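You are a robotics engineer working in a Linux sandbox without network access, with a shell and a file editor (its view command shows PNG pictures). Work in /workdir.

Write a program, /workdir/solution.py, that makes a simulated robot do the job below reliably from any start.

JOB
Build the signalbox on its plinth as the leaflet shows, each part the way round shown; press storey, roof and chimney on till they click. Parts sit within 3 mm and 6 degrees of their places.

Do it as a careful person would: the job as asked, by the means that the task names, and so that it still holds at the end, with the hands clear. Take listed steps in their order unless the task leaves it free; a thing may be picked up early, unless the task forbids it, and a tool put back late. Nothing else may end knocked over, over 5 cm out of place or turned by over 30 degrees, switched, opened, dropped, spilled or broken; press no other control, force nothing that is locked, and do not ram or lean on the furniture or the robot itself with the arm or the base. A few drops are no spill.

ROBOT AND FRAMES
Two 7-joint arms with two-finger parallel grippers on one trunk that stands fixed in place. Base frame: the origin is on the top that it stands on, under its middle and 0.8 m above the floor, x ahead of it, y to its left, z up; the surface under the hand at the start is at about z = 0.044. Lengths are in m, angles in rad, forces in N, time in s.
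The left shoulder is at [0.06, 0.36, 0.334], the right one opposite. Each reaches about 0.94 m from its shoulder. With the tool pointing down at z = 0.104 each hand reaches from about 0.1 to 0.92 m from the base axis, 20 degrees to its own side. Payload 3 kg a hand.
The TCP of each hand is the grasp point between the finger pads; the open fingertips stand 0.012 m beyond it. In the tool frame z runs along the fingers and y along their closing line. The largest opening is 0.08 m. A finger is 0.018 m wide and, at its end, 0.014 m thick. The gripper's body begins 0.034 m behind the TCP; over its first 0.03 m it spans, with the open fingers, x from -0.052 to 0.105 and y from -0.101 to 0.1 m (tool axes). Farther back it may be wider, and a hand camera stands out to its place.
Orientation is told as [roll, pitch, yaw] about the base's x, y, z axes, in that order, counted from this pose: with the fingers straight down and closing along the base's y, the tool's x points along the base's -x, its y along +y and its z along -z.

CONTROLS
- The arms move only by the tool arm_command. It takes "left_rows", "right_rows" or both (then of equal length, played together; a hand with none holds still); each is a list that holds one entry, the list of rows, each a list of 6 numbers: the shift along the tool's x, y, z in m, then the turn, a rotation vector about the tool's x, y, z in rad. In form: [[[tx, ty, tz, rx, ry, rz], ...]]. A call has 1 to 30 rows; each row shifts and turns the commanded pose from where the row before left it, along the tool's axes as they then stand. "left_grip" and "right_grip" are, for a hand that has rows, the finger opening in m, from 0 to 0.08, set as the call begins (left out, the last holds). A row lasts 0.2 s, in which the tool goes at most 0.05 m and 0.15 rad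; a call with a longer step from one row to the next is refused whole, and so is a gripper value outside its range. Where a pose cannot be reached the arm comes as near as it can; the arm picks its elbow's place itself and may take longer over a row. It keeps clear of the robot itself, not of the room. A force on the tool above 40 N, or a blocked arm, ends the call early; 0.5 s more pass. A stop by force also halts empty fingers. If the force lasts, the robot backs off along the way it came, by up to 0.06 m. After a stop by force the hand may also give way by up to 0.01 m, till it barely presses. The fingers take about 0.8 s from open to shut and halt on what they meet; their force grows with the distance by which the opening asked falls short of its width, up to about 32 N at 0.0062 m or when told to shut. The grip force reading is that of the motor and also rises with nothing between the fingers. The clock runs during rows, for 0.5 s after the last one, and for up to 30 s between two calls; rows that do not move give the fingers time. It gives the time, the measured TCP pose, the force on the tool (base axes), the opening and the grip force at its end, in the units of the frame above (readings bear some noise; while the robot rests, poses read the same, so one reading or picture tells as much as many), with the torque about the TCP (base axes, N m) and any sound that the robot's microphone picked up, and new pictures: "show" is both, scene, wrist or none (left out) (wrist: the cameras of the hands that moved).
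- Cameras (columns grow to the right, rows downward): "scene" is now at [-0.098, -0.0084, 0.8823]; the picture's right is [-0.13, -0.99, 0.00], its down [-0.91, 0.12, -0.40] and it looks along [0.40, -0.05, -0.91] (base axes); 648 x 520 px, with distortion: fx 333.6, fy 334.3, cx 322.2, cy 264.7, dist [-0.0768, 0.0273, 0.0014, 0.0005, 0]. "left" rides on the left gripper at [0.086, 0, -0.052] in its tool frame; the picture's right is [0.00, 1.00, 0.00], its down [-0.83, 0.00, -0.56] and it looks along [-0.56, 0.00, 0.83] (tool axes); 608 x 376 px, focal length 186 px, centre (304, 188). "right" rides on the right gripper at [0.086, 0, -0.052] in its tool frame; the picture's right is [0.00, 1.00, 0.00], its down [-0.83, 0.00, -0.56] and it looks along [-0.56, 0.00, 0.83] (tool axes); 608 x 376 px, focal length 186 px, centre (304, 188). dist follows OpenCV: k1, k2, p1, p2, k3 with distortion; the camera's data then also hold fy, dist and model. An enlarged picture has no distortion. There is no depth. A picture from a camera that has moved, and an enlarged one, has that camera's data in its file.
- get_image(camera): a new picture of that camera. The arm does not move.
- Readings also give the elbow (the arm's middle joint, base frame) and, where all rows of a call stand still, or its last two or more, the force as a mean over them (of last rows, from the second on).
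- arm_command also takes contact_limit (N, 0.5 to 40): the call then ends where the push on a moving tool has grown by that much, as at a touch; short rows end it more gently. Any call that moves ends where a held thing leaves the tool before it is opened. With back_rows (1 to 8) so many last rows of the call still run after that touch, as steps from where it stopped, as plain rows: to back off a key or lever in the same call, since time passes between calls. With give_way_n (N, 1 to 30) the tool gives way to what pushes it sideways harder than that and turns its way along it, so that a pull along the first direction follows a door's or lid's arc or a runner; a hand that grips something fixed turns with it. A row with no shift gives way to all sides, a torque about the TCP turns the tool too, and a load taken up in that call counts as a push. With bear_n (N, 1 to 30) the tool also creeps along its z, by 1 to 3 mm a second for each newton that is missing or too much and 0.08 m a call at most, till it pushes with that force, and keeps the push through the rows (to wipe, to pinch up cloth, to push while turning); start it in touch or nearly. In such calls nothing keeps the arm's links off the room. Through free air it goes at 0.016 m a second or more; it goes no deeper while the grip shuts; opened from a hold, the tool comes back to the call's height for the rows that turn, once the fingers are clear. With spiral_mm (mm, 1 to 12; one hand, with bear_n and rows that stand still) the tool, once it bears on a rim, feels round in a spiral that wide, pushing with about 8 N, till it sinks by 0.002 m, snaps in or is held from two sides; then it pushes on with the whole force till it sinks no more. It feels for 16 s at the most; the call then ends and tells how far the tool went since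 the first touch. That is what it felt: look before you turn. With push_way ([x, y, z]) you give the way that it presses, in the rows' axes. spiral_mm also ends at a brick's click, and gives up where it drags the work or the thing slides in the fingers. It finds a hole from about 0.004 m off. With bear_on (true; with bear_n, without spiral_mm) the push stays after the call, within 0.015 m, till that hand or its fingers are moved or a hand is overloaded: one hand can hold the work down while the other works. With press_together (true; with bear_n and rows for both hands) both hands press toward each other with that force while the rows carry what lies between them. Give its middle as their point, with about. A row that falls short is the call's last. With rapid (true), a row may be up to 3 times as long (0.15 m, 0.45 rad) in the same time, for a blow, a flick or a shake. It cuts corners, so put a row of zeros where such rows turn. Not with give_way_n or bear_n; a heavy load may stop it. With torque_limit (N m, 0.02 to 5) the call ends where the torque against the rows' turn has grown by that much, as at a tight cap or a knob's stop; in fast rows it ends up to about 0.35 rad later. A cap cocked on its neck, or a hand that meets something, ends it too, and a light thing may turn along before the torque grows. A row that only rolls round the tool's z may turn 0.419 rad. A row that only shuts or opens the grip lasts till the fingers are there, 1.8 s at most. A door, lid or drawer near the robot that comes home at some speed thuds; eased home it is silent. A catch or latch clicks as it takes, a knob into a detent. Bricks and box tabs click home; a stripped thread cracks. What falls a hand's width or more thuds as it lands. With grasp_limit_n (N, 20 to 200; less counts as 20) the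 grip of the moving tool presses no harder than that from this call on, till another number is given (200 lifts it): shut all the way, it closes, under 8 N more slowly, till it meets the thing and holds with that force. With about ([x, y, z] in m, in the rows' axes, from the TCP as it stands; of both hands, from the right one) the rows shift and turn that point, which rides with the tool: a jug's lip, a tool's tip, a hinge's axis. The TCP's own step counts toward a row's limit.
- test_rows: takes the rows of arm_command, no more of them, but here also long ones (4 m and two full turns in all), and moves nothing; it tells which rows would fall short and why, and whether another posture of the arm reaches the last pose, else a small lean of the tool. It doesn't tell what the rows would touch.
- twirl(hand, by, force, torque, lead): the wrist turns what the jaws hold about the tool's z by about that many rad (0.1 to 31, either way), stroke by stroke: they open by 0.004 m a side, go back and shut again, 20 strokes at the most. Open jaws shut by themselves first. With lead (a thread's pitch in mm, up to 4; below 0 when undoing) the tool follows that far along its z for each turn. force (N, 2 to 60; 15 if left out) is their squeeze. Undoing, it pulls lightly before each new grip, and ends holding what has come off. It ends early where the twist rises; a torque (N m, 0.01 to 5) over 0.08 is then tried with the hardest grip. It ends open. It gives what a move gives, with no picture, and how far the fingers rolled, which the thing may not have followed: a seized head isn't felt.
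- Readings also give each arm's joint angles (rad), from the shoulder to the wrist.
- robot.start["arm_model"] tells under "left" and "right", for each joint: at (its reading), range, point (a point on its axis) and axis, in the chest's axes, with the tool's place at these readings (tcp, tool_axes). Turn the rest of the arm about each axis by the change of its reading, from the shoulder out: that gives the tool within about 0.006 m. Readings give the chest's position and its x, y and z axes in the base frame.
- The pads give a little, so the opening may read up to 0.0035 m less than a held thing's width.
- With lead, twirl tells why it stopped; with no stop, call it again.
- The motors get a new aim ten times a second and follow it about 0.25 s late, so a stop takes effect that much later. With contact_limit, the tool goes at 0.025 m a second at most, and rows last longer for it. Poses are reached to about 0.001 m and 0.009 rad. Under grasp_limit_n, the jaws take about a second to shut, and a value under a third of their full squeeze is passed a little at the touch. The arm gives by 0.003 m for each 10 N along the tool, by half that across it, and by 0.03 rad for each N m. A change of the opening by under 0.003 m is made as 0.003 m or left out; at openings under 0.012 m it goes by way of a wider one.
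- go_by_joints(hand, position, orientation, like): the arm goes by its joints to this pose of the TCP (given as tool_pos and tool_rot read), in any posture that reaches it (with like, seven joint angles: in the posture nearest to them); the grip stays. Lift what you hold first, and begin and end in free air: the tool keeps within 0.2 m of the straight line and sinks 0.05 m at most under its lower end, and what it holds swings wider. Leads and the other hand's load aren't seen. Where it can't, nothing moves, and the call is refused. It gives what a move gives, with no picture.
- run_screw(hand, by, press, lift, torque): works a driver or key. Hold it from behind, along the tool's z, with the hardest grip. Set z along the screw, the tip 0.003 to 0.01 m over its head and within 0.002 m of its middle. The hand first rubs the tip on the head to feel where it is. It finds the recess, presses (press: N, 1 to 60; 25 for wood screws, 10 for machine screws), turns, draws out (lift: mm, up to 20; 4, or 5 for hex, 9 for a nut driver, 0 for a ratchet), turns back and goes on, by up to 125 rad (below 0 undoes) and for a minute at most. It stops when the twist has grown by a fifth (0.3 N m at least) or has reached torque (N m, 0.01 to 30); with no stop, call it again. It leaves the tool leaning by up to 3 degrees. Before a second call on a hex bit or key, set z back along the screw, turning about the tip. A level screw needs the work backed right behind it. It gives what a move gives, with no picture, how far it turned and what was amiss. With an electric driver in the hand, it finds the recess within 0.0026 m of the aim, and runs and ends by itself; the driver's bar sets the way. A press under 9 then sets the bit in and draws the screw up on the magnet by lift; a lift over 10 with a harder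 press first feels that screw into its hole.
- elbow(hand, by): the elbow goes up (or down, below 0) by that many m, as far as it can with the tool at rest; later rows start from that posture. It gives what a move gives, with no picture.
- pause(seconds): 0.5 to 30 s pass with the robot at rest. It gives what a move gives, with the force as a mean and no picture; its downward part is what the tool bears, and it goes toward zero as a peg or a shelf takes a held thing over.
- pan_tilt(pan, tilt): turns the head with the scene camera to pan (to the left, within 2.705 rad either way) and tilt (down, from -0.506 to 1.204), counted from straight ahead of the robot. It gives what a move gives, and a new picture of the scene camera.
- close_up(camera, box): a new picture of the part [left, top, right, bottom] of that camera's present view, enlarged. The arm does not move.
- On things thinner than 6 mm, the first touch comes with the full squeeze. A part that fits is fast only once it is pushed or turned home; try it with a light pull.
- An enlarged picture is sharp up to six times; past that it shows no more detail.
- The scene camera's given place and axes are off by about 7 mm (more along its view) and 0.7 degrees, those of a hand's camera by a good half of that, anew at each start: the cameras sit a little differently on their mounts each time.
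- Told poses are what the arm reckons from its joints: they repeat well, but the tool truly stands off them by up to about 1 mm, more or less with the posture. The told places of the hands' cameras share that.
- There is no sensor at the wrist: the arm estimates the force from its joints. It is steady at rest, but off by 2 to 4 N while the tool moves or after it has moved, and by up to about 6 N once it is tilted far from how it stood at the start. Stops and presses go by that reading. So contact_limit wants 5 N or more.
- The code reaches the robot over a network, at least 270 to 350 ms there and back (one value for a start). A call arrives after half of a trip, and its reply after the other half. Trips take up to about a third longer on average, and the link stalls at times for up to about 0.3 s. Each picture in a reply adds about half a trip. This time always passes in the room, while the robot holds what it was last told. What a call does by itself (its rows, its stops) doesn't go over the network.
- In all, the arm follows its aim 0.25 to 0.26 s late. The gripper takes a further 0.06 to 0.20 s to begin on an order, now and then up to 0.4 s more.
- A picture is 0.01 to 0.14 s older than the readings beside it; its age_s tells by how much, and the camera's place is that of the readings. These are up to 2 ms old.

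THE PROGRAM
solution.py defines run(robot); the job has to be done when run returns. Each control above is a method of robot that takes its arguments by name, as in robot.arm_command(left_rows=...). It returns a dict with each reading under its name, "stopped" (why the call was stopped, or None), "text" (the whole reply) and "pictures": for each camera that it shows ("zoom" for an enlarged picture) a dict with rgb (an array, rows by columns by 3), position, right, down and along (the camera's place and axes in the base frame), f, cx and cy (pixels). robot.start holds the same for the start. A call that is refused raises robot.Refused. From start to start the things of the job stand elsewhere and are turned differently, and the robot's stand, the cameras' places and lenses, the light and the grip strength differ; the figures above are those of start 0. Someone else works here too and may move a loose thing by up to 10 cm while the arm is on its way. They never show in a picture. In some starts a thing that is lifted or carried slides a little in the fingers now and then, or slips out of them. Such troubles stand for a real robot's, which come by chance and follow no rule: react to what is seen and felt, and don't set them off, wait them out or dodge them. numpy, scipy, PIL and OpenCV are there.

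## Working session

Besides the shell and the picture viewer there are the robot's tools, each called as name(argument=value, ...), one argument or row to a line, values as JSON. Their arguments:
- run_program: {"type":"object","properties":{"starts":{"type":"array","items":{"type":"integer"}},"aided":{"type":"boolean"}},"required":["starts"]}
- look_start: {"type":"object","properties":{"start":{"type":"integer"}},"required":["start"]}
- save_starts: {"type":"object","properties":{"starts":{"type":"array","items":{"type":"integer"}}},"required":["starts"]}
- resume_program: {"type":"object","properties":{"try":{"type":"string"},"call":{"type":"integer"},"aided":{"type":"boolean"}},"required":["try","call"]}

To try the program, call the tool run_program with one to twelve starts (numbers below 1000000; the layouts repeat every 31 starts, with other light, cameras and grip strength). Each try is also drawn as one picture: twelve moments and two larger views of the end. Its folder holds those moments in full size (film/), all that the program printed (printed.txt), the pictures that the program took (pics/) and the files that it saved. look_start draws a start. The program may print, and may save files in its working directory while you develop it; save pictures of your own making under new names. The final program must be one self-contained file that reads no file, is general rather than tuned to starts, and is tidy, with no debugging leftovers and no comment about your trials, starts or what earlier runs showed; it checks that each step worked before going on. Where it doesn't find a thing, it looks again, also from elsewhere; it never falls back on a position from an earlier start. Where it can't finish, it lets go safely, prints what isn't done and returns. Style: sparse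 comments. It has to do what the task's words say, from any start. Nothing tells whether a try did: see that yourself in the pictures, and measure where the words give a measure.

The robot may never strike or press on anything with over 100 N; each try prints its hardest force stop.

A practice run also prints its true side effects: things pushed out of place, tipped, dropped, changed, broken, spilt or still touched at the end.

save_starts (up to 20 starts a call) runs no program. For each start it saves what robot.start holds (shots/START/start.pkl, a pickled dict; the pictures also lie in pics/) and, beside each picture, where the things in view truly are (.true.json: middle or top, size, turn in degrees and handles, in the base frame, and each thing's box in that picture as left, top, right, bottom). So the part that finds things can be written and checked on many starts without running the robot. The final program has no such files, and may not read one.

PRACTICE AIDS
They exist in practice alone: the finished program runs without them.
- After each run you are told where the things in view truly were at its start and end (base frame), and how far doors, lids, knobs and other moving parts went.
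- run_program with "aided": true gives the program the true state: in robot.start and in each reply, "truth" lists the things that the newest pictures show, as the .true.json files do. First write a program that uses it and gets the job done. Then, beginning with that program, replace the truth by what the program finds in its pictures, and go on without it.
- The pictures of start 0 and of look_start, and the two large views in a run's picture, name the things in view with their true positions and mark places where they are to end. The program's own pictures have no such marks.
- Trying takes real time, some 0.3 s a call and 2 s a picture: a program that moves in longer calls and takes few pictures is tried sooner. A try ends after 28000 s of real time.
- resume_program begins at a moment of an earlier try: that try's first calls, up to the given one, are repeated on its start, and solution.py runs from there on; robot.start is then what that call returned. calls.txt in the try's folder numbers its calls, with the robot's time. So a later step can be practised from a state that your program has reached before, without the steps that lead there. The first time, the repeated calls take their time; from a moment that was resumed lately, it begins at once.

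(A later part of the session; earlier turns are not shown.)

```bash
cd /workdir && cat src/h_plan.py
```

```text
# ---------------------------------------------------------------- choosing grasps and places

STANDOFF, DOUBTFUL = 0.11, 0.004
MEETINGS = np.array([shift(x, 0, z) @ rot_z(yaw) @ rot_x(tip) @ rot_y(roll) for x, z in ((0.25, 0.12), (0.26, 0.2), (0.28, 0.3))
                     for yaw in (-0.5, 0, 0.5) for tip in (-0.4, 0, 0.4) for roll in np.arange(12) * np.pi / 6])

Pick = collections.namedtuple('Pick', 'arm pose posture approach opening grasp width value', defaults=[1])
Drag = collections.namedtuple('Drag', 'arm posture touch side travel')
Target = collections.namedtuple('Target', 'kind worth pose posture taker', defaults=[None])


class Planner(Bench):
    def fitness(self, part, grasps, T, play, need, enough, arms=None):
        """How well the arms can take the part at T by each grasp, indexed by arm, copy of the pose and grasp."""
        tools = (part.copies(T)[:, None] @ grasps.tool).reshape(-1, 4, 4)
        openings, merit = np.tile(opened(grasps.width, play), part.turns), np.tile(grasps.merit, part.turns)
        family = (grasps.family + 1000 * np.arange(part.turns)[:, None]).ravel()
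        lean = np.arccos(np.clip(-tools[:, 2, 2], -1, 1))
        value = (lean < 100 * DEG) * (merit > 0) / (1 + (lean / 1.1) ** 2)
        for boxes, scale in ((self.ground(), 2.5), (self.things(part), 1)):
            k = np.flatnonzero(value)
            value[k] *= np.clip((scale * hand_room(tools[k], openings[k], boxes) - need) / (enough - need), 0, 1) ** 0.7
        order = np.argsort(value * merit)
        leaders = {family[k]: k for k in order[value[order] > 0]}
        table = np.zeros((2, family.max() + 1))
        for row, arm in zip(table, self.arms):
            if arm in (arms or self.arms):
                row[list(leaders)] = arm.reach(tools[list(leaders.values())], self.scene(part), True)[1]
        return (np.clip(table[:, family], 0, 0.6) / 0.6 * value).reshape(2, part.turns, -1)

    def seat_of(self, part):
        return self.plinth.pose @ part.seat

    def seatings(self, part, grasps, arms=None):
        """Poses at which the part may be let go, over its seat or out of the way, each with the fitness of the grasps there."""
        if part.aside:
            return [(T, self.fitness(part, grasps, T, SEAT_PLAY, 0.001, 0.007, arms)) for T in self.stage_poses(part)]
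        heights = (0, 0.006, 0.009, 0.012, 0.015) if part.depth > 0.03 else (0,)
        poses = [raised(self.plinth.pose @ part.set_down, height) for height in heights]
        return [(T, self.fitness(part, grasps, T, SEAT_PLAY, 0.0006, 0.003, arms) * (0.5 - 10 * height if height else 1))
                for T, height in zip(poses, heights)]

    def free_spot(self, part):
        """The place on the board with most room around it that both arms reach."""
        points = apply(self.plinth.pose, lattice((-0.12, 0.25), (-0.16, -0.09), 0.01) + (0, 0, -0.01))
        room = point_distance(points + (0, 0, 0.02), self.things(part)).min(1)
        return points[np.argmax(np.minimum(room, part.shape.radius + 0.07) - 0.05 * np.abs(points[:, 1]))]

    def stage_poses(self, part):
        """Poses in which the part may be put on the board to be gripped anew."""
        lying = max(UPRIGHT + TOPPLED, key=lambda rest: rest[2, :3] @ part.pose[2, :3])
        rests = [rest for rest in UPRIGHT + TOPPLED if (rest is lying or rest is UPRIGHT[0]) and is_steady(part.shape, rest)]
        spot, things = shift(*self.free_spot(part)), self.things(part)
        poses = [spot @ rot_z(yaw) @ resting(part.shape, rest) for rest in rests
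                 for yaw in np.arange(0, 2 * np.pi / (part.turns if rest is UPRIGHT[0] else 1), np.pi / 4)]
        return [T for T in poses if separation(carried(T[None], part.body), things)[0] > 0.008
                and not any(np.abs(part.copies(T) - former).max((1, 2)).min() < 0.15 and gap(T, former)[0] < 0.04 for former in part.stays)]

    def entry(self, part, tool):
        """The pose from which the hand goes straight in to the tool pose."""
        backs = np.array([tool @ shift(z=-back) for back in np.arange(0.025, 0.1, 0.005)])
        return backs[np.argmax(np.minimum(separation(carried(backs, hand_boxes(0)), part.boxes()), 0.012))]

    def overhead(self, part, T):
        """How far the part has to rise from T to be clear of what is around it."""
        lifts = np.arange(0.02, 0.12, 0.005)
        room = separation(carried(standing_at(np.outer(lifts, UP)) @ T, part.body), self.scene(part))
        return lifts[np.argmax(np.minimum(room, 0.018) - 0.14 * lifts)]

    def way_in(self, arm, part, T, grasp, opening, lift):
        """Postures before and above the part at T, if the hand can go straight from one by the grasp to the other."""
        tool, scene = T @ grasp, self.scene(part)
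        ends = [self.entry(part.at(T), tool), raised(tool, lift)]
        passed = np.array([blend(tool, end, s) for end in ends for s in (0.15, 0.3, 0.6, 1)])
        room = hand_room(passed, np.full(len(passed), opening), scene)
        return arm.reach_around(tool, ends, scene) if room.min() > 0.0005 and room[3] > 0.003 else None

    def set_down(self, arm, part, grasp, width, stages):
        """The best target among its seat and the stages for a part that is held by the grasp."""
        grasps, side = Grasps(grasp[None], np.array([width]), np.ones(1), np.zeros(1, int)), self.arms.index(arm)
        options = [('seat', T, value) for T, value in self.seatings(part, grasps, [arm])]
        options += [('stage', T, part.patience * worth * self.fitness(part, grasps, T, SEAT_PLAY, 0.001, 0.007, [arm])) for T, worth in stages]
        ranked = [(value[side, k, 0] * part.trust(kind, twin) / (1 + 0.1 * gap(twin, part.pose)[1]), kind, twin)
                  for kind, T, value in options for k, twin in enumerate(part.copies(T))]
        best = Target(None, 0, None, None)
        for value, kind, T in sorted(ranked, key=lambda option: -option[0])[:12]:
            postures = value > 1.5 * best.worth and self.way_in(arm, part, T, grasp, opened(width, SEAT_PLAY), self.overhead(part, T))
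            if postures and value * arm.nearness(postures[1]) > best.worth:
                best = Target(kind, value * arm.nearness(postures[1]), T, postures[1])
        return best

    def meeting(self, arm, part, grasp, width):
        """The best target in the air at which the other hand takes the part over, by a grasp that suits its seat."""
        other, grasps = arm.other, part.grasps
        value = part.seat_value[self.arms.index(other)] * grasps.merit
        value[value > 0] *= side_by_side(grasp, width, grasps.tool[value > 0], grasps.width[value > 0])
        for k in distinct(part.shape, grasps.tool, value, 4, 0.015):
            found = (value[k] > 0 and self.set_down(other, part, grasps.tool[k], grasps.width[k], []).kind
                     and self.meet(arm, part, grasp, grasps.tool[k]))
            if found:
                T, mine, theirs = found
                taker = Pick(other, T, theirs, grasps.tool[k], opened(grasps.width[k], PICK_PLAY), grasps.tool[k], grasps.width[k])
                return Target('meeting', 0.4 * value[k] * arm.nearness(mine) * part.trust('meeting', T), T, mine, taker)
        return Target(None, 0, None, None)

    def meet(self, arm, part, grasp, taken):
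        """A pose of the part in the air, the holder's posture there and the taker's just short of it."""
        across = (taken - grasp)[:3, 2] * (1 if arm is self.left else -1)
        turn = Rotation.align_vectors([(0, 1, 0)], [unit(across)])[0].as_rotvec()
        poses, scene = MEETINGS @ pose(turn=turn) @ shift(*-part.shape.centre), self.scene(part)
        for tool in (grasp, taken, grasp @ shift(z=-STANDOFF), taken @ shift(z=-STANDOFF)):
            poses = poses[((poses @ tool)[:, 2, 2] < 0.3) & (separation(carried(poses @ tool, hand_boxes(0.08)), scene) > 0.025)]
        (mine, ease), (_, their_ease) = arm.reach(poses @ grasp, scene, True), arm.other.reach(poses @ taken, scene, True)
        merit = np.clip(np.minimum(ease, their_ease), 0, 0.6) * arm.nearness(mine) / (0.2 + poses[:, 2, 3])
        merit *= [part.trust('meeting', T) for T in poses]
        for k in np.argsort(-merit)[:min(8, np.count_nonzero(merit))]:
            theirs = arm.other.reach_around(poses[k] @ taken, [poses[k] @ taken @ shift(z=-STANDOFF)], scene)
            with arm.imagined(mine[k]):
                if theirs and arm.other.link_margins(theirs[0], scene).min() > 0:
                    return poses[k], mine[k], theirs[0]
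        return None

    def destination(self, arm, part, grasp, width):
        """Where a part that is held by the grasp had best go next."""
        best = self.set_down(arm, part, grasp, width, part.stages or [])
        if part.stages is not None and best.worth < 0.25 * part.best:
            best = max(best, self.meeting(arm, part, grasp, width), key=lambda target: target.worth)
        return best

    def appraise(self, part):
        part.grasps, part.stages = grasps_of(part), None
        part.seat_value = np.zeros((2, len(part.grasps.tool)))
        for _, value in self.seatings(part, part.grasps):
            part.seat_value = np.maximum(part.seat_value, value.max(1))
        part.best = (part.seat_value * part.grasps.merit).max()

    def detour_value(self, part, ways):
        """The worth of each grasp for passing the part to the other hand, or for putting it down once or twice first."""
        grasps, value = part.grasps, np.zeros_like(part.seat_value)
        stages = [(T, self.fitness(part, grasps, T, PICK_PLAY, 0.002, 0.007).max(1)) for T in self.stage_poses(part)]
        had = sum([fitness.max(1) for _, fitness in ways] + [fitness for _, fitness in stages], value) > 0
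        for side, worth in enumerate(part.seat_value[::-1] * grasps.merit):
            for k in distinct(part.shape, grasps.tool, worth, 16, 0.015):
                gains = had[side] & (value[side] < 0.3 * worth[k])
                both = side_by_side(grasps.tool[k], grasps.width[k], grasps.tool[gains], grasps.width[gains])
                value[side, gains] = np.maximum(value[side, gains], 0.4 * worth[k] * both)
        for _ in range(2):
            onward = np.maximum(part.seat_value, value) * grasps.merit
            part.stages = [(T, (fitness * onward).max()) for T, fitness in stages]
            value = np.max([value] + [part.patience * worth * fitness for (_, worth), (_, fitness) in zip(part.stages, stages)], axis=0)
        return np.maximum(part.seat_value, value)

    def choose_grasp(self, part):
        """A way to pick the part up: for its seat if that can be, else to grip it anew, at need with the hand askew."""
        def with_fitness(way, factor=1.0):
            return way, factor * self.fitness(part, way, part.pose, PICK_PLAY, 0.0015, 0.006) * way.merit

        part.stays = part.stays[-3:] + [part.pose]
        self.appraise(part)
        ways = [with_fitness(part.grasps)]
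        choice = (self.best_way(part, ways, part.seat_value, 0.15 * part.best)
                  or self.best_way(part, ways, self.detour_value(part, ways), 0.012 * part.best))
        if choice is None:
            ways += [with_fitness(skewed(part, part.grasps, skew), 0.5) for skew in SKEWS]
            choice = self.best_way(part, ways, self.detour_value(part, ways), 0)
        return choice

    def best_way(self, part, ways, onward, least):
        grasps, value = part.grasps, np.array([fitness for _, fitness in ways]) * onward[:, None]
        for arm, tool in part.misses:
            tools = part.copies(part.pose)[:, None] @ grasps.tool
            alike = (tools[..., :3, :3] * tool[:3, :3]).sum((2, 3)) > 2.6
            value[:, self.arms.index(arm)] *= np.where(alike, 0.3, 0.7)
        choice, most = None, 0
        for _ in range(40):
            best = way, side, turn, k = np.unravel_index(value.argmax(), value.shape)
            if value[best] <= max(least, 1.8 * most):
                break
            arm, T, approach = self.arms[side], part.copies(part.pose)[turn], ways[way][0]
            opening = opened(approach.width[k], PICK_PLAY)
            postures = self.way_in(arm, part, T, approach.tool[k], opening, self.overhead(part, T))
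            if postures:
                with arm.imagined(postures[1]):
                    target = self.destination(arm, part.at(T), grasps.tool[k], grasps.width[k])
                    worth = value[best] / onward[side, k] * target.worth
                if worth > most:
                    choice, most = Pick(arm, T, postures[0], approach.tool[k], opening, grasps.tool[k], grasps.width[k], value[best]), worth
                    self.note('grasp', arm.name, value[best], 'way', way, 'merit', grasps.merit[k], 'onward', onward[side, k], target.kind, grasps.tool[k] @ DOWN)
            value[way, side, turn, grasps.family == grasps.family[k]] *= 0.7
            value[best] = 0
        return choice

    def slides(self, part):
        """Ways that the part can be slid over the ground, each with its promise for a grasp there."""
        onward = self.detour_value(part, []) / (part.best + 0.01)
        ways = [(part.grasps, 1)] + [(skewed(part, part.grasps, (0, 0, angle * DEG)), 0.5) for angle in (-35, 35)]
        things, board, middle = self.things(part), self.ground()[1:] + np.r_[np.zeros(14), 1], part.mass_centre()
        for angle in part.bearing() + np.arange(16) * np.pi / 8:
            travels = np.outer(np.arange(19) * 0.005, rot_z(angle)[:3, 0])
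            track = carried(standing_at(travels + 0.002 * UP) @ part.pose, part.body)
            room = np.minimum(separation(track, things, 0.003), separation(track, self.ground()))
            brink = point_distance(middle + travels, board)[:, 0]
            free = np.cumprod((room > min(room[0], 0.002) - 0.001) & ((brink < max(brink[0], -0.015) + 0.001) | (brink[0] > 0)))
            for travel in travels[[k for k in (5, 11, 18) if free[k]]]:
                moved = part.at(shift(*travel) @ part.pose)
                grip = max(factor * (self.fitness(part, way, moved.pose, PICK_PLAY, 0.003, 0.009) * way.merit * onward[:, None]).max()
                           for way, factor in ways)
                progress = travel @ unit(self.free_spot(part) - middle)
                room = separation(moved.boxes()[None], things)[0]
                yield (np.sqrt(grip) + 0.3 * progress) * (0.02 + room) / (0.15 + np.linalg.norm(travel)), travel

    def choose_drag(self, part):
        """A way to slide the part with the fingertips to where it is easier to take, if there is one."""
        def room_at(tools):
            shut = np.zeros(len(tools))
            return np.minimum(hand_room(tools, shut, self.things(part)), 5 * hand_room(tools, shut, self.ground()))

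        sides = [UP] + [rot_z(part.bearing() + k * np.pi / 2)[:3, 0] for k in range(4)]
        scene, points, contacts = self.scene(part), part.outline(), []
        for side in sides:
            tools = touches(part, side)
            room = np.min([room_at(shift(*0.005 * side) @ tools @ shift(z=-back)) for back in (0, 0.02, 0.04)], axis=0)
            tools, room = tools[room > 0.002], room[room > 0.002]
            flush = 0.7 if side is UP else np.abs(side @ tools[:, :3, :3]).max(1) ** 2
            for arm in self.arms:
                ease = np.clip(arm.reach(tools, scene, True)[1] / 0.6, 0, 1)
                contacts.append((arm, side, tools, ease * np.minimum(room / 0.006, 1) * flush * tools[:, 2, 2] ** 2))
        choice, most = None, 0.002
        for promise, travel in sorted(self.slides(part), key=lambda slide: -slide[0]):
            way = unit(travel)
            stays_up = ((points - part.mass_centre()) @ way).max() > 0.6 * np.ptp(points[:, 2])
            for arm, side, tools, value in contacts:
                worth = promise * value * (stays_up if side is UP else (side @ way < -0.9) * (side @ way) ** 4)
                for k in np.argsort(-worth)[:12]:
                    track = standing_at(np.outer((0.25, 0.5, 0.75, 1), travel)) @ tools[k]
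                    if worth[k] > most and room_at(track).min() > 0.002:
                        postures = arm.reach_around(tools[k], [shift(*0.005 * side) @ tools[k] @ shift(z=-0.04), track[-1]], scene)
                        if postures:
                            choice, most = Drag(arm, postures[0], tools[k], side, travel), worth[k]
                            self.note('drag', arm.name, promise, most, side, travel / MM, tools[k] @ DOWN)
        return choice

    def obstacle(self, part):
        """A loose part without which this one could be taken, if there is one."""
        for other in self.neighbours(part)[:3]:
            if self.stage_poses(other) and other.tries < 3:
                T, other.pose = other.pose, None
                choice = self.choose_grasp(part)
                other.pose = T
                if choice and choice.value > 2 * DOUBTFUL:
                    return other
        return None
```

```bash
cd /workdir && cat src/i_build.py; cat devtail.py body_main.py body_drop.py build_dev.sh
```

```text
# ---------------------------------------------------------------- building

SNUG = np.array([2.5 * MM, 1.8 * MM, 3 * DEG])


class Builder(Planner):
    def pick(self, part, choice):
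        arm, part.pose = choice.arm, choice.pose
        part.misses.append((arm, part.pose @ choice.grasp))
        self.park(arm.other)
        arm.grip(choice.opening)
        self.go(arm, choice.posture)
        view = self.snap(arm, part.outline(), 0.015).behind(self.things(part))
        found = fit(part.shape, part.pose, [view], (3, 2, 1.5, 1, 0.6, 0.5), (part.pose, within(1, 0.5)))
        self.note('before grasp', found.share, found.seen, offset(part.pose, found.pose) / np.repeat([MM, DEG], 3))
        if found.share < 0.5 and found.seen > 20:
            part.misses.pop()
            raise Trouble('the %s is no longer where it was' % part.name)
        part.pose = found.pose
        self.close_on(part, choice)
        part.misses.pop()
        return arm

    def close_on(self, part, choice):
        """From the posture before the part, go in and shut the fingers on it."""
        arm, _, _, approach, opening, grasp, width, _ = choice
        start, goal = arm.aim, part.pose @ approach
        if arm.move(self.entry(part, goal), goal, step=0.0045, contact_limit=9) or not arm.is_at(goal, 0.003):
            arm.move(start)
            raise Trouble('the fingers met something on the way to the %s' % part.name)
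        arm.grip(0)
        self.note('gripped', arm.width / MM, width / MM, arm.force)
        if not max(width - 0.0045, 0.0006) < arm.width < max(width + 0.0015, opening - PICK_PLAY + 0.0015):
            arm.grip(opening)
            arm.move(start)
            raise Trouble('the fingers did not close on the %s' % part.name)
        arm.hold = squared(inv(arm.tool) @ goal @ inv(grasp), grasp)
        arm.holds, arm.held_width, arm.span, arm.is_sure = part, arm.width, width, True
        arm.other.holds, part.setbacks = None, []

    def lift(self, arm):
        part = arm.holds
        if separation(part.boxes()[None], self.scene(part))[0] < 0.004:
            height = self.overhead(part, part.pose)
            arm.move(raised(arm.aim, 0.012), step=0.004) or arm.move(raised(arm.aim, height - 0.012), step=0.012)

    def steady(self, view, base, part):
        """The view, shifted so that the base stands in it just where it is taken to be."""
        found = fit(base.shape, base.pose, [view.behind(self.things(base))], (2.5, 1.5, 1, 0.6, 0.5), (base.pose, within(1.2, 0.2)))
        self.note('steady', view.arm.name, found.share, found.seen, offset(base.pose, found.pose) / np.repeat([MM, DEG], 3))
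        view.drift = base.pose @ inv(found.pose) if found.share > 0.45 else np.eye(4)
        return view.behind(self.things(part))

    def post(self, arm, part, T):
        """Bring the other hand's camera to where it shows the part best when that is at T."""
        blockers = np.vstack([self.things(part), carried(T @ inv(part.pose), arm.bulk()[:len(PALM) + 6]) if arm.holds else NOTHING])
        if self.move_to_see(arm.other, part.at(T), (0.3, 0.38), (40, 52, 62, 72), blockers, [arm.eye()] + self.posts):
            self.posts.append(arm.other.eye())

    def watch(self, arm, part):
        """Pictures of the part and its base from the working hand and from the other, if that is posted."""
        base = self.named[part.base]
        points = np.vstack([part.outline(), base.outline()])
        return [self.steady(self.snap(hand, points), base, part) for hand in [arm] + [arm.other] * bool(self.posts)]

    def gauge(self, arm, views):
        """Measure how the part sits in the hand; gives the pose at which the pictures show it."""
        part, tool = arm.holds, views[0].drift @ arm.tool
        spread = np.kron(np.eye(2), tool[:3, :3])
        firmness = spread @ within((3, 0.5, 3), (0.25, 4, 0.25)) @ spread.T
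        fits = []
        for slips in (SLIPS, WIDE_SLIPS):
            guesses = tool @ slips @ arm.hold
            for T in [tool @ arm.hold] + list(guesses[np.argsort(-likeness(part.shape, guesses, views, 0.002, 200))[:3]]):
                found = fit(part.shape, T, views, (2.5, 1.5, 1, 0.6, 0.5), (T, firmness))
                fits.append((likeness(part.shape, found.pose[None], views, 0.0008, 400)[0] + 0.5 * found.share + 0.15 / len(views) ** 1.5 * (not fits), found))
            found = max(fits, key=lambda pair: pair[0])[1]
            self.note('gauge', found.share, found.seen, offset(arm.hold, inv(tool) @ found.pose) / np.repeat([MM, DEG], 3), np.array([f[0] for f in fits]))
            if found.share > 0.65:
                break
        if found.share < 0.55:
            if len(views) > 1 and found.seen > 100:
                arm.is_sure = False
                raise Shifted('the %s hangs askew in the fingers' % part.name)
            return tool @ arm.hold
        arm.hold = inv(tool) @ found.pose
        part.pose = arm.tool @ arm.hold
        return found.pose

    def own_view(self, arm):
        return self.snap(arm, arm.holds.outline(), 0.02).behind(self.things(arm.holds))

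    def deliver(self, arm):
        """Take the part that the arm holds one step on: to its seat, to the other hand or onto the board."""
        part = arm.holds
        self.lift(arm)
        target = self.destination(arm, part, inv(arm.hold), arm.span)
        if part.stages is None and (part.setbacks or not target.kind):
            self.detour_value(part, [])
            target = self.destination(arm, part, inv(arm.hold), arm.span)
        self.note('deliver', target.kind, target.worth, target.kind and inv(self.plinth.pose) @ target.pose)
        if not target.kind or len(part.setbacks) > 3:
            return self.put_down(arm)
        part.setbacks.append((target.kind, target.pose))
        self.park(arm.other)
        self.go(arm, target.posture)
        self.posts = []
        if target.kind == 'meeting':
            return self.hand_over(arm, target.taker)
        if target.kind == 'seat' and not part.aside:
            self.seat(arm, target.pose)
            self.release(arm, target.pose)
            self.finish(arm, part)
        else:
            self.stage(arm, target.pose)
            self.release(arm, target.pose)
            part.patience *= 0.7

    def tool_for(self, arm, T):
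        """The tool pose that puts the held part at T."""
        goal = T @ inv(arm.hold)
        if gap(goal, arm.tool)[1] > 0.25 or hand_room(goal[None], opened(np.array([arm.span]), SEAT_PLAY), self.scene(arm.holds))[0] < -0.001:
            raise Shifted('the %s has slid in the fingers' % arm.holds.name)
        return goal

    def stage(self, arm, T):
        self.gauge(arm, [self.own_view(arm)])
        goal = self.tool_for(arm, T)
        arm.move(raised(goal, 0.004), step=0.005, contact_limit=9) or arm.move(raised(goal, -0.001), step=0.001, contact_limit=5)

    def hand_over(self, arm, taker):
        part = arm.holds
        taker.arm.grip(taker.opening)
        self.go(taker.arm, taker.posture)
        self.gauge(arm, [self.own_view(arm), self.snap(taker.arm, part.outline(), 0.02).behind(self.things(part))])
        if not side_by_side(inv(arm.hold), arm.span, taker.grasp[None], np.array([taker.width]))[0]:
            raise Shifted('the %s has slid in the fingers' % part.name)
        self.close_on(part, taker)
        arm.grip(opened(arm.span, PICK_PLAY))
        arm.move(arm.aim @ shift(z=-0.03), step=0.008) or arm.move(arm.aim @ shift(z=0.03 - STANDOFF))

    def put_down(self, arm):
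        """Lower what the hand holds onto a free place on the board till it touches, and let go."""
        part = arm.holds
        self.lift(arm)
        hang = -apply(DOWN @ arm.hold, part.shape.corners)[:, 2].min() if arm.is_sure else part.shape.radius
        above, below = max(hang, 0.012) + (0.04 if arm.is_sure else 0.03 + 0.6 * hang), max(hang, 0.016)
        goals = np.array([shift(*self.free_spot(part)) @ rot_z(yaw) @ DOWN for yaw in np.arange(12) * np.pi / 6])
        q, ease = arm.reach(raised(goals, above), self.scene(part), True)
        room = hand_room(raised(goals, below), np.full(len(goals), 0.08), self.things(part))
        best = np.argmax(np.clip(ease, 0, 0.6) * (0.001 + np.maximum(room, 0)) * arm.nearness(q))
        self.park(arm.other)
        self.go(arm, q[best])
        if not arm.move(raised(goals[best], below + 0.01), step=0.004, contact_limit=6):
            arm.move(raised(goals[best], below - 0.003), step=0.002, contact_limit=5)
        self.release(arm, arm.tool @ arm.hold)
        part.dropped = self.shaken = True

    def release(self, arm, T):
        part, arm.holds = arm.holds, None
        part.pose, part.aside = arm.tool @ arm.hold, False
        arm.grip(opened(arm.span, SEAT_PLAY) if arm.is_sure else opened(arm.span, 0.03))
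        back = self.entry(part, arm.aim) if arm.is_sure else raised(arm.aim, 0.06)
        part.pose = T
        arm.move(back, step=0.008)

    def drag(self, part, choice):
        arm, posture, touch, side, travel = choice
        self.park(arm.other)
        arm.grip(0)
        self.go(arm, posture)
        if not arm.move(shift(*0.005 * side) @ touch, step=0.005, contact_limit=8):
            if side is UP:
                arm.bear(4, -UP, 4)
                arm.move(shift(*travel) @ arm.aim, step=0.005, bear_n=4, push_way=(-arm.aim[2, :3]).tolist())
                arm.aim = arm.tool.copy()
            else:
                arm.move(touch, shift(*travel) @ touch, step=0.004, contact_limit=10)
            part.pose, part.dropped = shift(*(arm.tool - touch)[:2, 3]) @ part.pose, True
        arm.move(shift(*0.005 * side) @ arm.aim, shift(*0.005 * side) @ arm.aim @ shift(z=-0.04), step=0.006)

    def seat(self, arm, T):
        part = arm.holds
        rim = part.depth - (T[2, 3] - (self.plinth.pose @ part.set_down)[2, 3])
        ready = raised(T, rim + 0.007)
        for attempt in range(3):
            self.post(arm, part, ready)
            for look in range(3):
                before = arm.hold
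                views = self.watch(arm, part)
                hold = inv(arm.tool) @ self.gauge(arm, views)
                if gap(before, arm.hold)[1] > 5 * DEG:
                    self.post(arm, part, part.pose)
                    arm.hold = before
                    hold = inv(arm.tool) @ self.gauge(arm, views + self.watch(arm, part)[1:])
                self.tool_for(arm, T)
                if look and gap(before, arm.hold)[0] < 0.0015 and gap(before, arm.hold)[1] < 1.2 * DEG:
                    break
                self.note('lower', arm.move(ready @ inv(hold), step=0.005, contact_limit=10))
            if self.insert(arm, T @ inv(hold), rim):
                return
            arm.move(raised(arm.tool, max(ready[2, 3] - (arm.tool @ hold)[2, 3], 0.005)), step=0.004)
        raise Trouble('the %s does not go into its place' % part.name)

    def insert(self, arm, goal, rim):
        """Lower the hand to the goal, feeling for the way in where the part lands on the rim."""
        def height():
            self.note('  at', offset(goal, arm.tool) / np.repeat([MM, DEG], 3), arm.force)
            return arm.tool[2, 3] - goal[2, 3]

        part, clicks = arm.holds, self.clicks
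        if arm.move(raised(goal, rim + 0.002), step=0.003, contact_limit=12):
            return False
        stopped = arm.move(raised(goal, max(rim - 0.005, -0.001)), step=0.001, contact_limit=7)
        if part.clicks:
            arm.bear(24, -UP, 8)
            if self.clicks == clicks and height() > 0.0012:
                arm.move(raised(goal, rim + 0.002), step=0.002)
                arm.bear(26, -UP, spiral_mm=3)
            part.clicked = self.clicks > clicks
            return height() < 0.0012 or part.clicked
        if stopped and height() > rim - 0.0015:
            arm.bear(10, -UP, spiral_mm=3)
            if height() > rim - 0.002:
                return False
            goal = shift(*(arm.tool - goal)[:2, 3]) @ goal
        if height() > 0.006:
            arm.move(raised(goal, 0.003), step=0.003, contact_limit=10)
        arm.bear(7, -UP)
        return height() < max(0.0018, rim - 0.015)

    def push(self, part, T, ways, travel, force):
        """Push with the fingertips on the part till it stands at T; it begins that far short of it."""
        value = self.fitness(part, ways, T, 0, 0.0005, 0.006) / [[[1 + 0.1 * np.abs(arm.q - PARKED).sum() ** -0.5]] for arm in self.arms]
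        for side, turn, k in zip(*np.unravel_index(np.argsort(-value, axis=None)[:8], value.shape)):
            arm, goal = self.arms[side], part.copies(T)[turn] @ ways.tool[k]
            short = shift(*(0.004 * unit(travel) + travel))
            postures = value[side, turn, k] > 0 and self.way_in(arm, part, short @ part.copies(T)[turn], ways.tool[k], ways.width[k], 0)
            if postures:
                break
        else:
            raise Trouble('no hand can push on the %s' % part.name)
        self.park(arm.other)
        self.posts = []
        arm.grip(ways.width[k])
        self.go(arm, postures[0])
        start = arm.aim
        arm.move(short @ goal, step=0.005, contact_limit=9) or arm.move(goal, step=0.0015, contact_limit=8)
        self.note('  pushed', offset(goal, arm.tool) / np.repeat([MM, DEG], 3), arm.force)
        arm.bear(force, -travel, 8)
        self.note('  bore', offset(goal, arm.tool) / np.repeat([MM, DEG], 3), arm.force)
        arm.move(arm.aim @ shift(z=-0.012), start, step=0.008)
        return arm

    def press(self, part, height):
        ways = pushes([shift(*part.top) @ rot_z(yaw) @ DOWN for yaw in ([0] if part.name == 'storey' else np.arange(4) * np.pi / 4)],
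                      0.046 if part.name == 'storey' else 0)
        clicks = self.clicks
        arm = self.push(part, self.seat_of(part), ways, height * UP, 30 if part.clicks else 8)
        part.clicked |= self.clicks > clicks
        return arm

    def slide_in(self, stairs):
        ways = pushes([shift(0.005, -0.0283 + 0.00519 * k, 0.0136 + 0.0072 * k) @ rot_z(yaw * DEG) @ rot_x((54 + lean) * DEG)
                       @ shift(z=0.009 * np.sin(lean * DEG)) @ DOWN @ rot_z(roll * DEG)
                       for k in (1, 2) for yaw in (-8, 0) for lean in (6, 12) for roll in (75, 90, 105)])
        arm = self.push(stairs, raised(self.seat_of(stairs), 0.003), ways, -STAIRS_SLIDE * self.plinth.pose[:3, 1], 6)
        stairs.pose = self.seat_of(stairs)
        return arm

    def seat_near(self, part):
        return min(part.copies(self.seat_of(part)), key=lambda twin: gap(twin, part.pose)[1])

    def misfit(self, part):
        """How far the part is from its seat: sideways, upward and in its turn."""
        centre = shift(*part.shape.centre)
        error = offset(self.seat_near(part) @ centre, part.pose @ centre)
        return np.array([np.linalg.norm(error[:2]), error[2], np.linalg.norm(error[3:] * (1, 1, part.turns <= 4))])

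    def inspect(self, arm, part):
        """Measure where the part stands in or over its seat."""
        seat = self.seat_near(part)
        if not self.posts:
            self.post(arm, part, seat)
        views = self.watch(arm, part)
        way, reach = (-self.plinth.pose[:3, 1], STAIRS_SLIDE) if part.name == 'stairs' else (UP, part.depth)
        short = standing_at(np.outer(np.arange(0.002, reach + MM, 0.002), way)) @ seat
        guesses = [seat, part.pose, *short[np.argsort(-likeness(part.shape, short, views, 0.0015, 300))[:4]]]
        fits = [fit(part.shape, T, views, prior=(T, within(0.7, 1))) for T in guesses]
        merits = [likeness(part.shape, found.pose[None], views, 0.0008, 400)[0] + 0.5 * found.share for found in fits]
        found = fits[np.argmax(merits) if max(merits) > merits[0] + 0.02 else 0]
        part.pose = found.pose
        self.note('misfit', found.share, found.seen, self.misfit(part) / (MM, MM, DEG), np.array(merits))
        if found.share < 0.5 and not part.clicked:
            raise Trouble('the %s is not seen in its place' % part.name)

    def finish(self, arm, part):
        """Bring a part that has been let go at its seat right home."""
        if part.name == 'stairs' and self.misfit(part)[0] > SNUG[0]:
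            arm = self.slide_in(part)
        for attempt in range(3):
            self.inspect(arm, part)
            error = self.misfit(part)
            if part.clicked or (error < SNUG).all() and (attempt == 2 or not part.clicks):
                part.pose, part.fitted = self.seat_of(part), True
                return
            if attempt < 2 and error[0] < SNUG[0]:
                arm = self.press(part, max(error[1], 0) + 0.002)
            elif attempt < 2 and part.name == 'stairs' and abs(apply(inv(self.seat_of(part)), part.pose[:3, 3])[0]) < 0.003:
                arm = self.slide_in(part)
            else:
                break
        raise Trouble('the %s does not sit right' % part.name)

    def holder(self):
        return next((arm for arm in self.arms if arm.holds), None)

    def advance(self, part):
        """One attempt to bring the part, or else what a hand still holds, a step on."""
        arm = self.holder()
        if arm and not arm.is_sure:
            return self.put_down(arm)
        if arm:
            self.gauge(arm, [self.own_view(arm)])
            return self.deliver(arm)
        self.locate(part)
        if part.tries > 1 and (self.misfit(part) < SNUG).all():
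            self.posts = []
            return self.finish(self.nearest_arm(part), part)
        self.review(part)
        if part.name == 'storey':
            self.check_door(part)
        choice = self.choose_grasp(part)
        if choice is None or choice.value < DOUBTFUL:
            obstacle = None if part.aside else self.obstacle(part)
            if obstacle:
                obstacle.aside, obstacle.tries = True, obstacle.tries + 1
                return self.advance(obstacle)
            drag = (choice is None or part.tries % 3) and self.choose_drag(part)
            if drag:
                return self.drag(part, drag)
            choice = choice and self.choose_grasp(part)
        if choice is None:
            raise Trouble('the %s lies where no hand can take it' % part.name)
        return self.deliver(self.pick(part, choice))

    def next_part(self):
        """The first part that isn't in place; after a fall, those that stand loosely on the floor are looked at again."""
        storey = self.named['storey']
        if self.shaken and not self.holder():
            self.shaken = False
            if storey.pose is None or self.misfit(storey)[0] > 0.05:
                self.named['heater'].fitted = self.named['lever frame'].fitted = False
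        return next((part for part in self.parts if not part.fitted), None)

    def build(self):
        for _ in range(2):
            with contextlib.suppress(Trouble):
                self.survey()
                break
        else:
            self.survey()
        for part in iter(self.next_part, None):
            part.tries, part.aside = part.tries + 1, False
            if part.tries > 25:
                raise Trouble('the %s would not go into its place' % part.name)
            try:
                self.advance(part)
            except Shifted as trouble:
                self.note('TROUBLE', trouble)
                del part.setbacks[-1:]
            except Trouble as trouble:
                self.note('TROUBLE', trouble)

    def withdraw(self):
        """Put down whatever is still held, and take both hands away from the work."""
        for _ in range(3):
            with contextlib.suppress(Trouble):
                if self.holder():
                    self.put_down(self.holder())
            for arm in self.arms:
                with contextlib.suppress(Trouble):
                    if not arm.holds:
                        self.park(arm)


def run(robot):
    builder = Builder(robot)
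    try:
        builder.build()
    except Trouble as trouble:
        print('Stopped, since %s.' % trouble)
    finally:
        builder.withdraw()
    missing = [part.name for part in builder.parts if not part.fitted]
    print('Not in place: %s.' % ', '.join(missing) if missing else 'The signalbox is built.')


import pickle, time, traceback, warnings
warnings.simplefilter('ignore')
NAMES = {'plinth': 'stone plinth', 'floor': 'plank floor', 'heater': 'black model heater', 'storey': 'glazed storey', 'roof': 'slate roof', 'chimney': 'brick chimney', 'stairs': 'green staircase'}
np.set_printoptions(suppress=True, linewidth=200)
def desc(T): return '%s %s' % (np.round(T[:3, 3] * 1e3, 1), np.round(Rotation.from_matrix(T[:3, :3]).as_euler('xyz', True), 1))
class Dev(BASE):
    def __init__(s, robot):
        s.log = []; s.moves = []; s.truth = {}; s.tag = ''; s.t = 0; s.n = 0; s.out = open('notes.txt', 'w', buffering=1); s.raw = open('raw.txt', 'w', buffering=1); s.brief = []
        super().__init__(robot); s.take(robot.start)
    def take(s, r):
        for t in r.get('truth') or []:
            if 'size' in t: s.truth[t['name']] = t
    def call(s, c, **a):
        if c == 'go_by_joints':
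            h = getattr(s, a['hand']); s.moves.append([a['hand'], h.q, np.array(a['like']), h.other.q, h.width, False])
        try: r = super().call(c, **a)
        except Declined as e:
            if c == 'go_by_joints': s.moves[-1][-1] = True
            else: s.note('REFUSED', c, str(e)[:150])
            raise
        except Trouble as e:
            s.n += 1; s.note('in', c, [desc(x.tool) for x in s.arms]); raise
        s.take(r); s.t = r.get('time_s', s.t); s.n += 1
        if c != 'close_up': print('##', s.n, c, {k: (len(v[0]) if 'rows' in k else v) for k, v in a.items() if k not in ('like', 'orientation')}, '\n', r['text'], file=s.raw)
        extra = [l for l in r['text'].split('\n') if l.strip() and not l.strip().startswith(('left_', 'right_', 'left joints', 'right joints', 'chest', 'head', 'time_s', 'stopped', 'truth', 'stops so far'))] if c != 'close_up' else []
        if r['stopped'] or extra: s.note('stop', str(r['stopped']).split(';')[0][-60:], extra or '')
        if c == 'close_up': s.pic = r['pictures']['zoom']
        return r
    def snap(s, arm, points, *a, **k):
        v = super().snap(arm, points, *a, **k); v.id = len(s.log)
        s.log.append(dict(tag=s.tag, cam=arm.name, pic=s.pic, hands=v.hands, mount=arm.mount_error.copy(), white=arm.white, TL=s.left.tool, TR=s.right.tool, wl=s.left.width, wr=s.right.width,
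                          truth=dict(s.truth), t=s.t, n=s.n, racks=s.racks, holds={a.name: (a.holds.name, a.hold) for a in s.arms if a.holds}, poses={n: (p.pose, p.fitted) for n, p in s.named.items()}))
        return v
    def word(s, x):
        if isinstance(x, Part):
            t = s.truth.get(NAMES.get(x.name, x.name))
            return '%s %s' % (x.name, desc(x.pose)) + (' off truth %s' % np.round((x.middle() - t['centre']) * 1e3, 1) if t else '')
        return desc(x) if getattr(x, 'shape', 0) == (4, 4) else np.round(x, 2) if isinstance(x, (float, np.floating, np.ndarray)) else x
    def note(s, *w):
        print('[%d %.0fs p%d]' % (s.n, s.t, len(s.log)), *map(s.word, w), file=s.out)
        if w[0] == 'TROUBLE' and len(s.brief) < 4: s.brief.append(1); print('%.0fs' % s.t, w[1])
    def advance(s, part):
        if s.tag != part.name: s.tag = part.name; s.note('=====', part.name)
        return super().advance(part)
    def save(s): pickle.dump(s.log, open('log.pkl', 'wb')); pickle.dump(s.moves, open('moves.pkl', 'wb'))
def run(robot):
    import resource
    d = Dev(robot)
    try:
        d.build()
    except Trouble as e:
        print('GAVE UP', e)
    except Exception:
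        print(traceback.format_exc()[-500:])
    finally:
        try: d.withdraw()
        finally: print('%.0fs cpu %.0f mem %d fitted' % (d.t, time.process_time(), resource.getrusage(0).ru_maxrss / 1e3), sum(p.fitted for p in d.parts)); d.save()
class Drop(Dev):
    plan = ()
    def deliver(s, arm):
        part = arm.holds
        if part.name in s.plan:
            s.plan.remove(part.name); s.lift(arm); s.park(arm.other)
            if 'blind' in part.name and s.peek:
                s.peek = False
                Ts = [shift(.3, .05, .25) @ rot_x(-80 * DEG * (1 if arm is s.left else -1)) @ rot_z(a) @ DOWN for a in np.arange(4) * np.pi / 2]
                q, e = arm.reach(Ts, s.scene(part)); keep = arm.tool.copy(); s.go(arm, q[e.argmax()]); s.tag = 'bottom'
                s.look(arm.other, apply(part.pose, np.array([(x, 0, -.002) for x in np.linspace(-.02, .02, 9)])), 0.22, (50, 62, 72), 2, s.things(), margin=0.03)
                s.park(arm.other); s.tag = part.name
            else: keep = arm.tool.copy()
            for _ in range(30):
                u = s.rng.uniform(0.2, 0.95); p = (1 - u) * keep[:3, 3] + u * s.seat_of(part)[:3, 3]; p[2] = s.rng.uniform(0.07, 0.2)
                T = shift(*p) @ pose(turn=s.rng.normal(0, 0.2, 3)) @ shift(*-keep[:3, 3]) @ keep
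                q, e = arm.reach([T], s.scene(part))
                if e[0] > 0.2 and arm.margins(q[0], s.scene(part))[0, 0] > 0.015: break
            s.go(arm, q[0])
            arm.holds = None; part.pose = arm.tool @ arm.hold; arm.grip(arm.width + 0.012); part.forget(); part.dropped = s.shaken = True
            raise Trouble('test drop %s %s' % (part.name, np.round(p, 2)))
        return super().deliver(arm)
    def advance(s, part):
        if part.tries > 9: raise KeyError('too many tries: ' + part.name)
        return super().advance(part)
def run(robot):
    d = Drop(robot)
    d.rng = np.random.default_rng(int(1e4 * np.abs(d.left.q).sum() + robot.start['pictures']['left']['rgb'].sum()))
    d.plan = [d.parts[k].name for k in d.rng.permutation(11)[:PLAN]]; d.peek = True
    print(d.plan)
    try:
        d.build()
    except Trouble as e:
        print('GAVE UP', e)
    except Exception:
        print(traceback.format_exc()[-300:])
    finally:
        print('%.0fs cpu %.0f fitted' % (d.t, time.process_time()), sum(p.fitted for p in d.parts)); d.save()
PLAN = 6
cd /workdir; (cat src/[a-h]_*.py; sed '/^def run(robot)/,$d' src/i_build.py; echo "BASE = Builder"; cat devtail.py body.py) > solution.py; python3 -c "import ast;ast.parse(open('solution.py').read())"
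```

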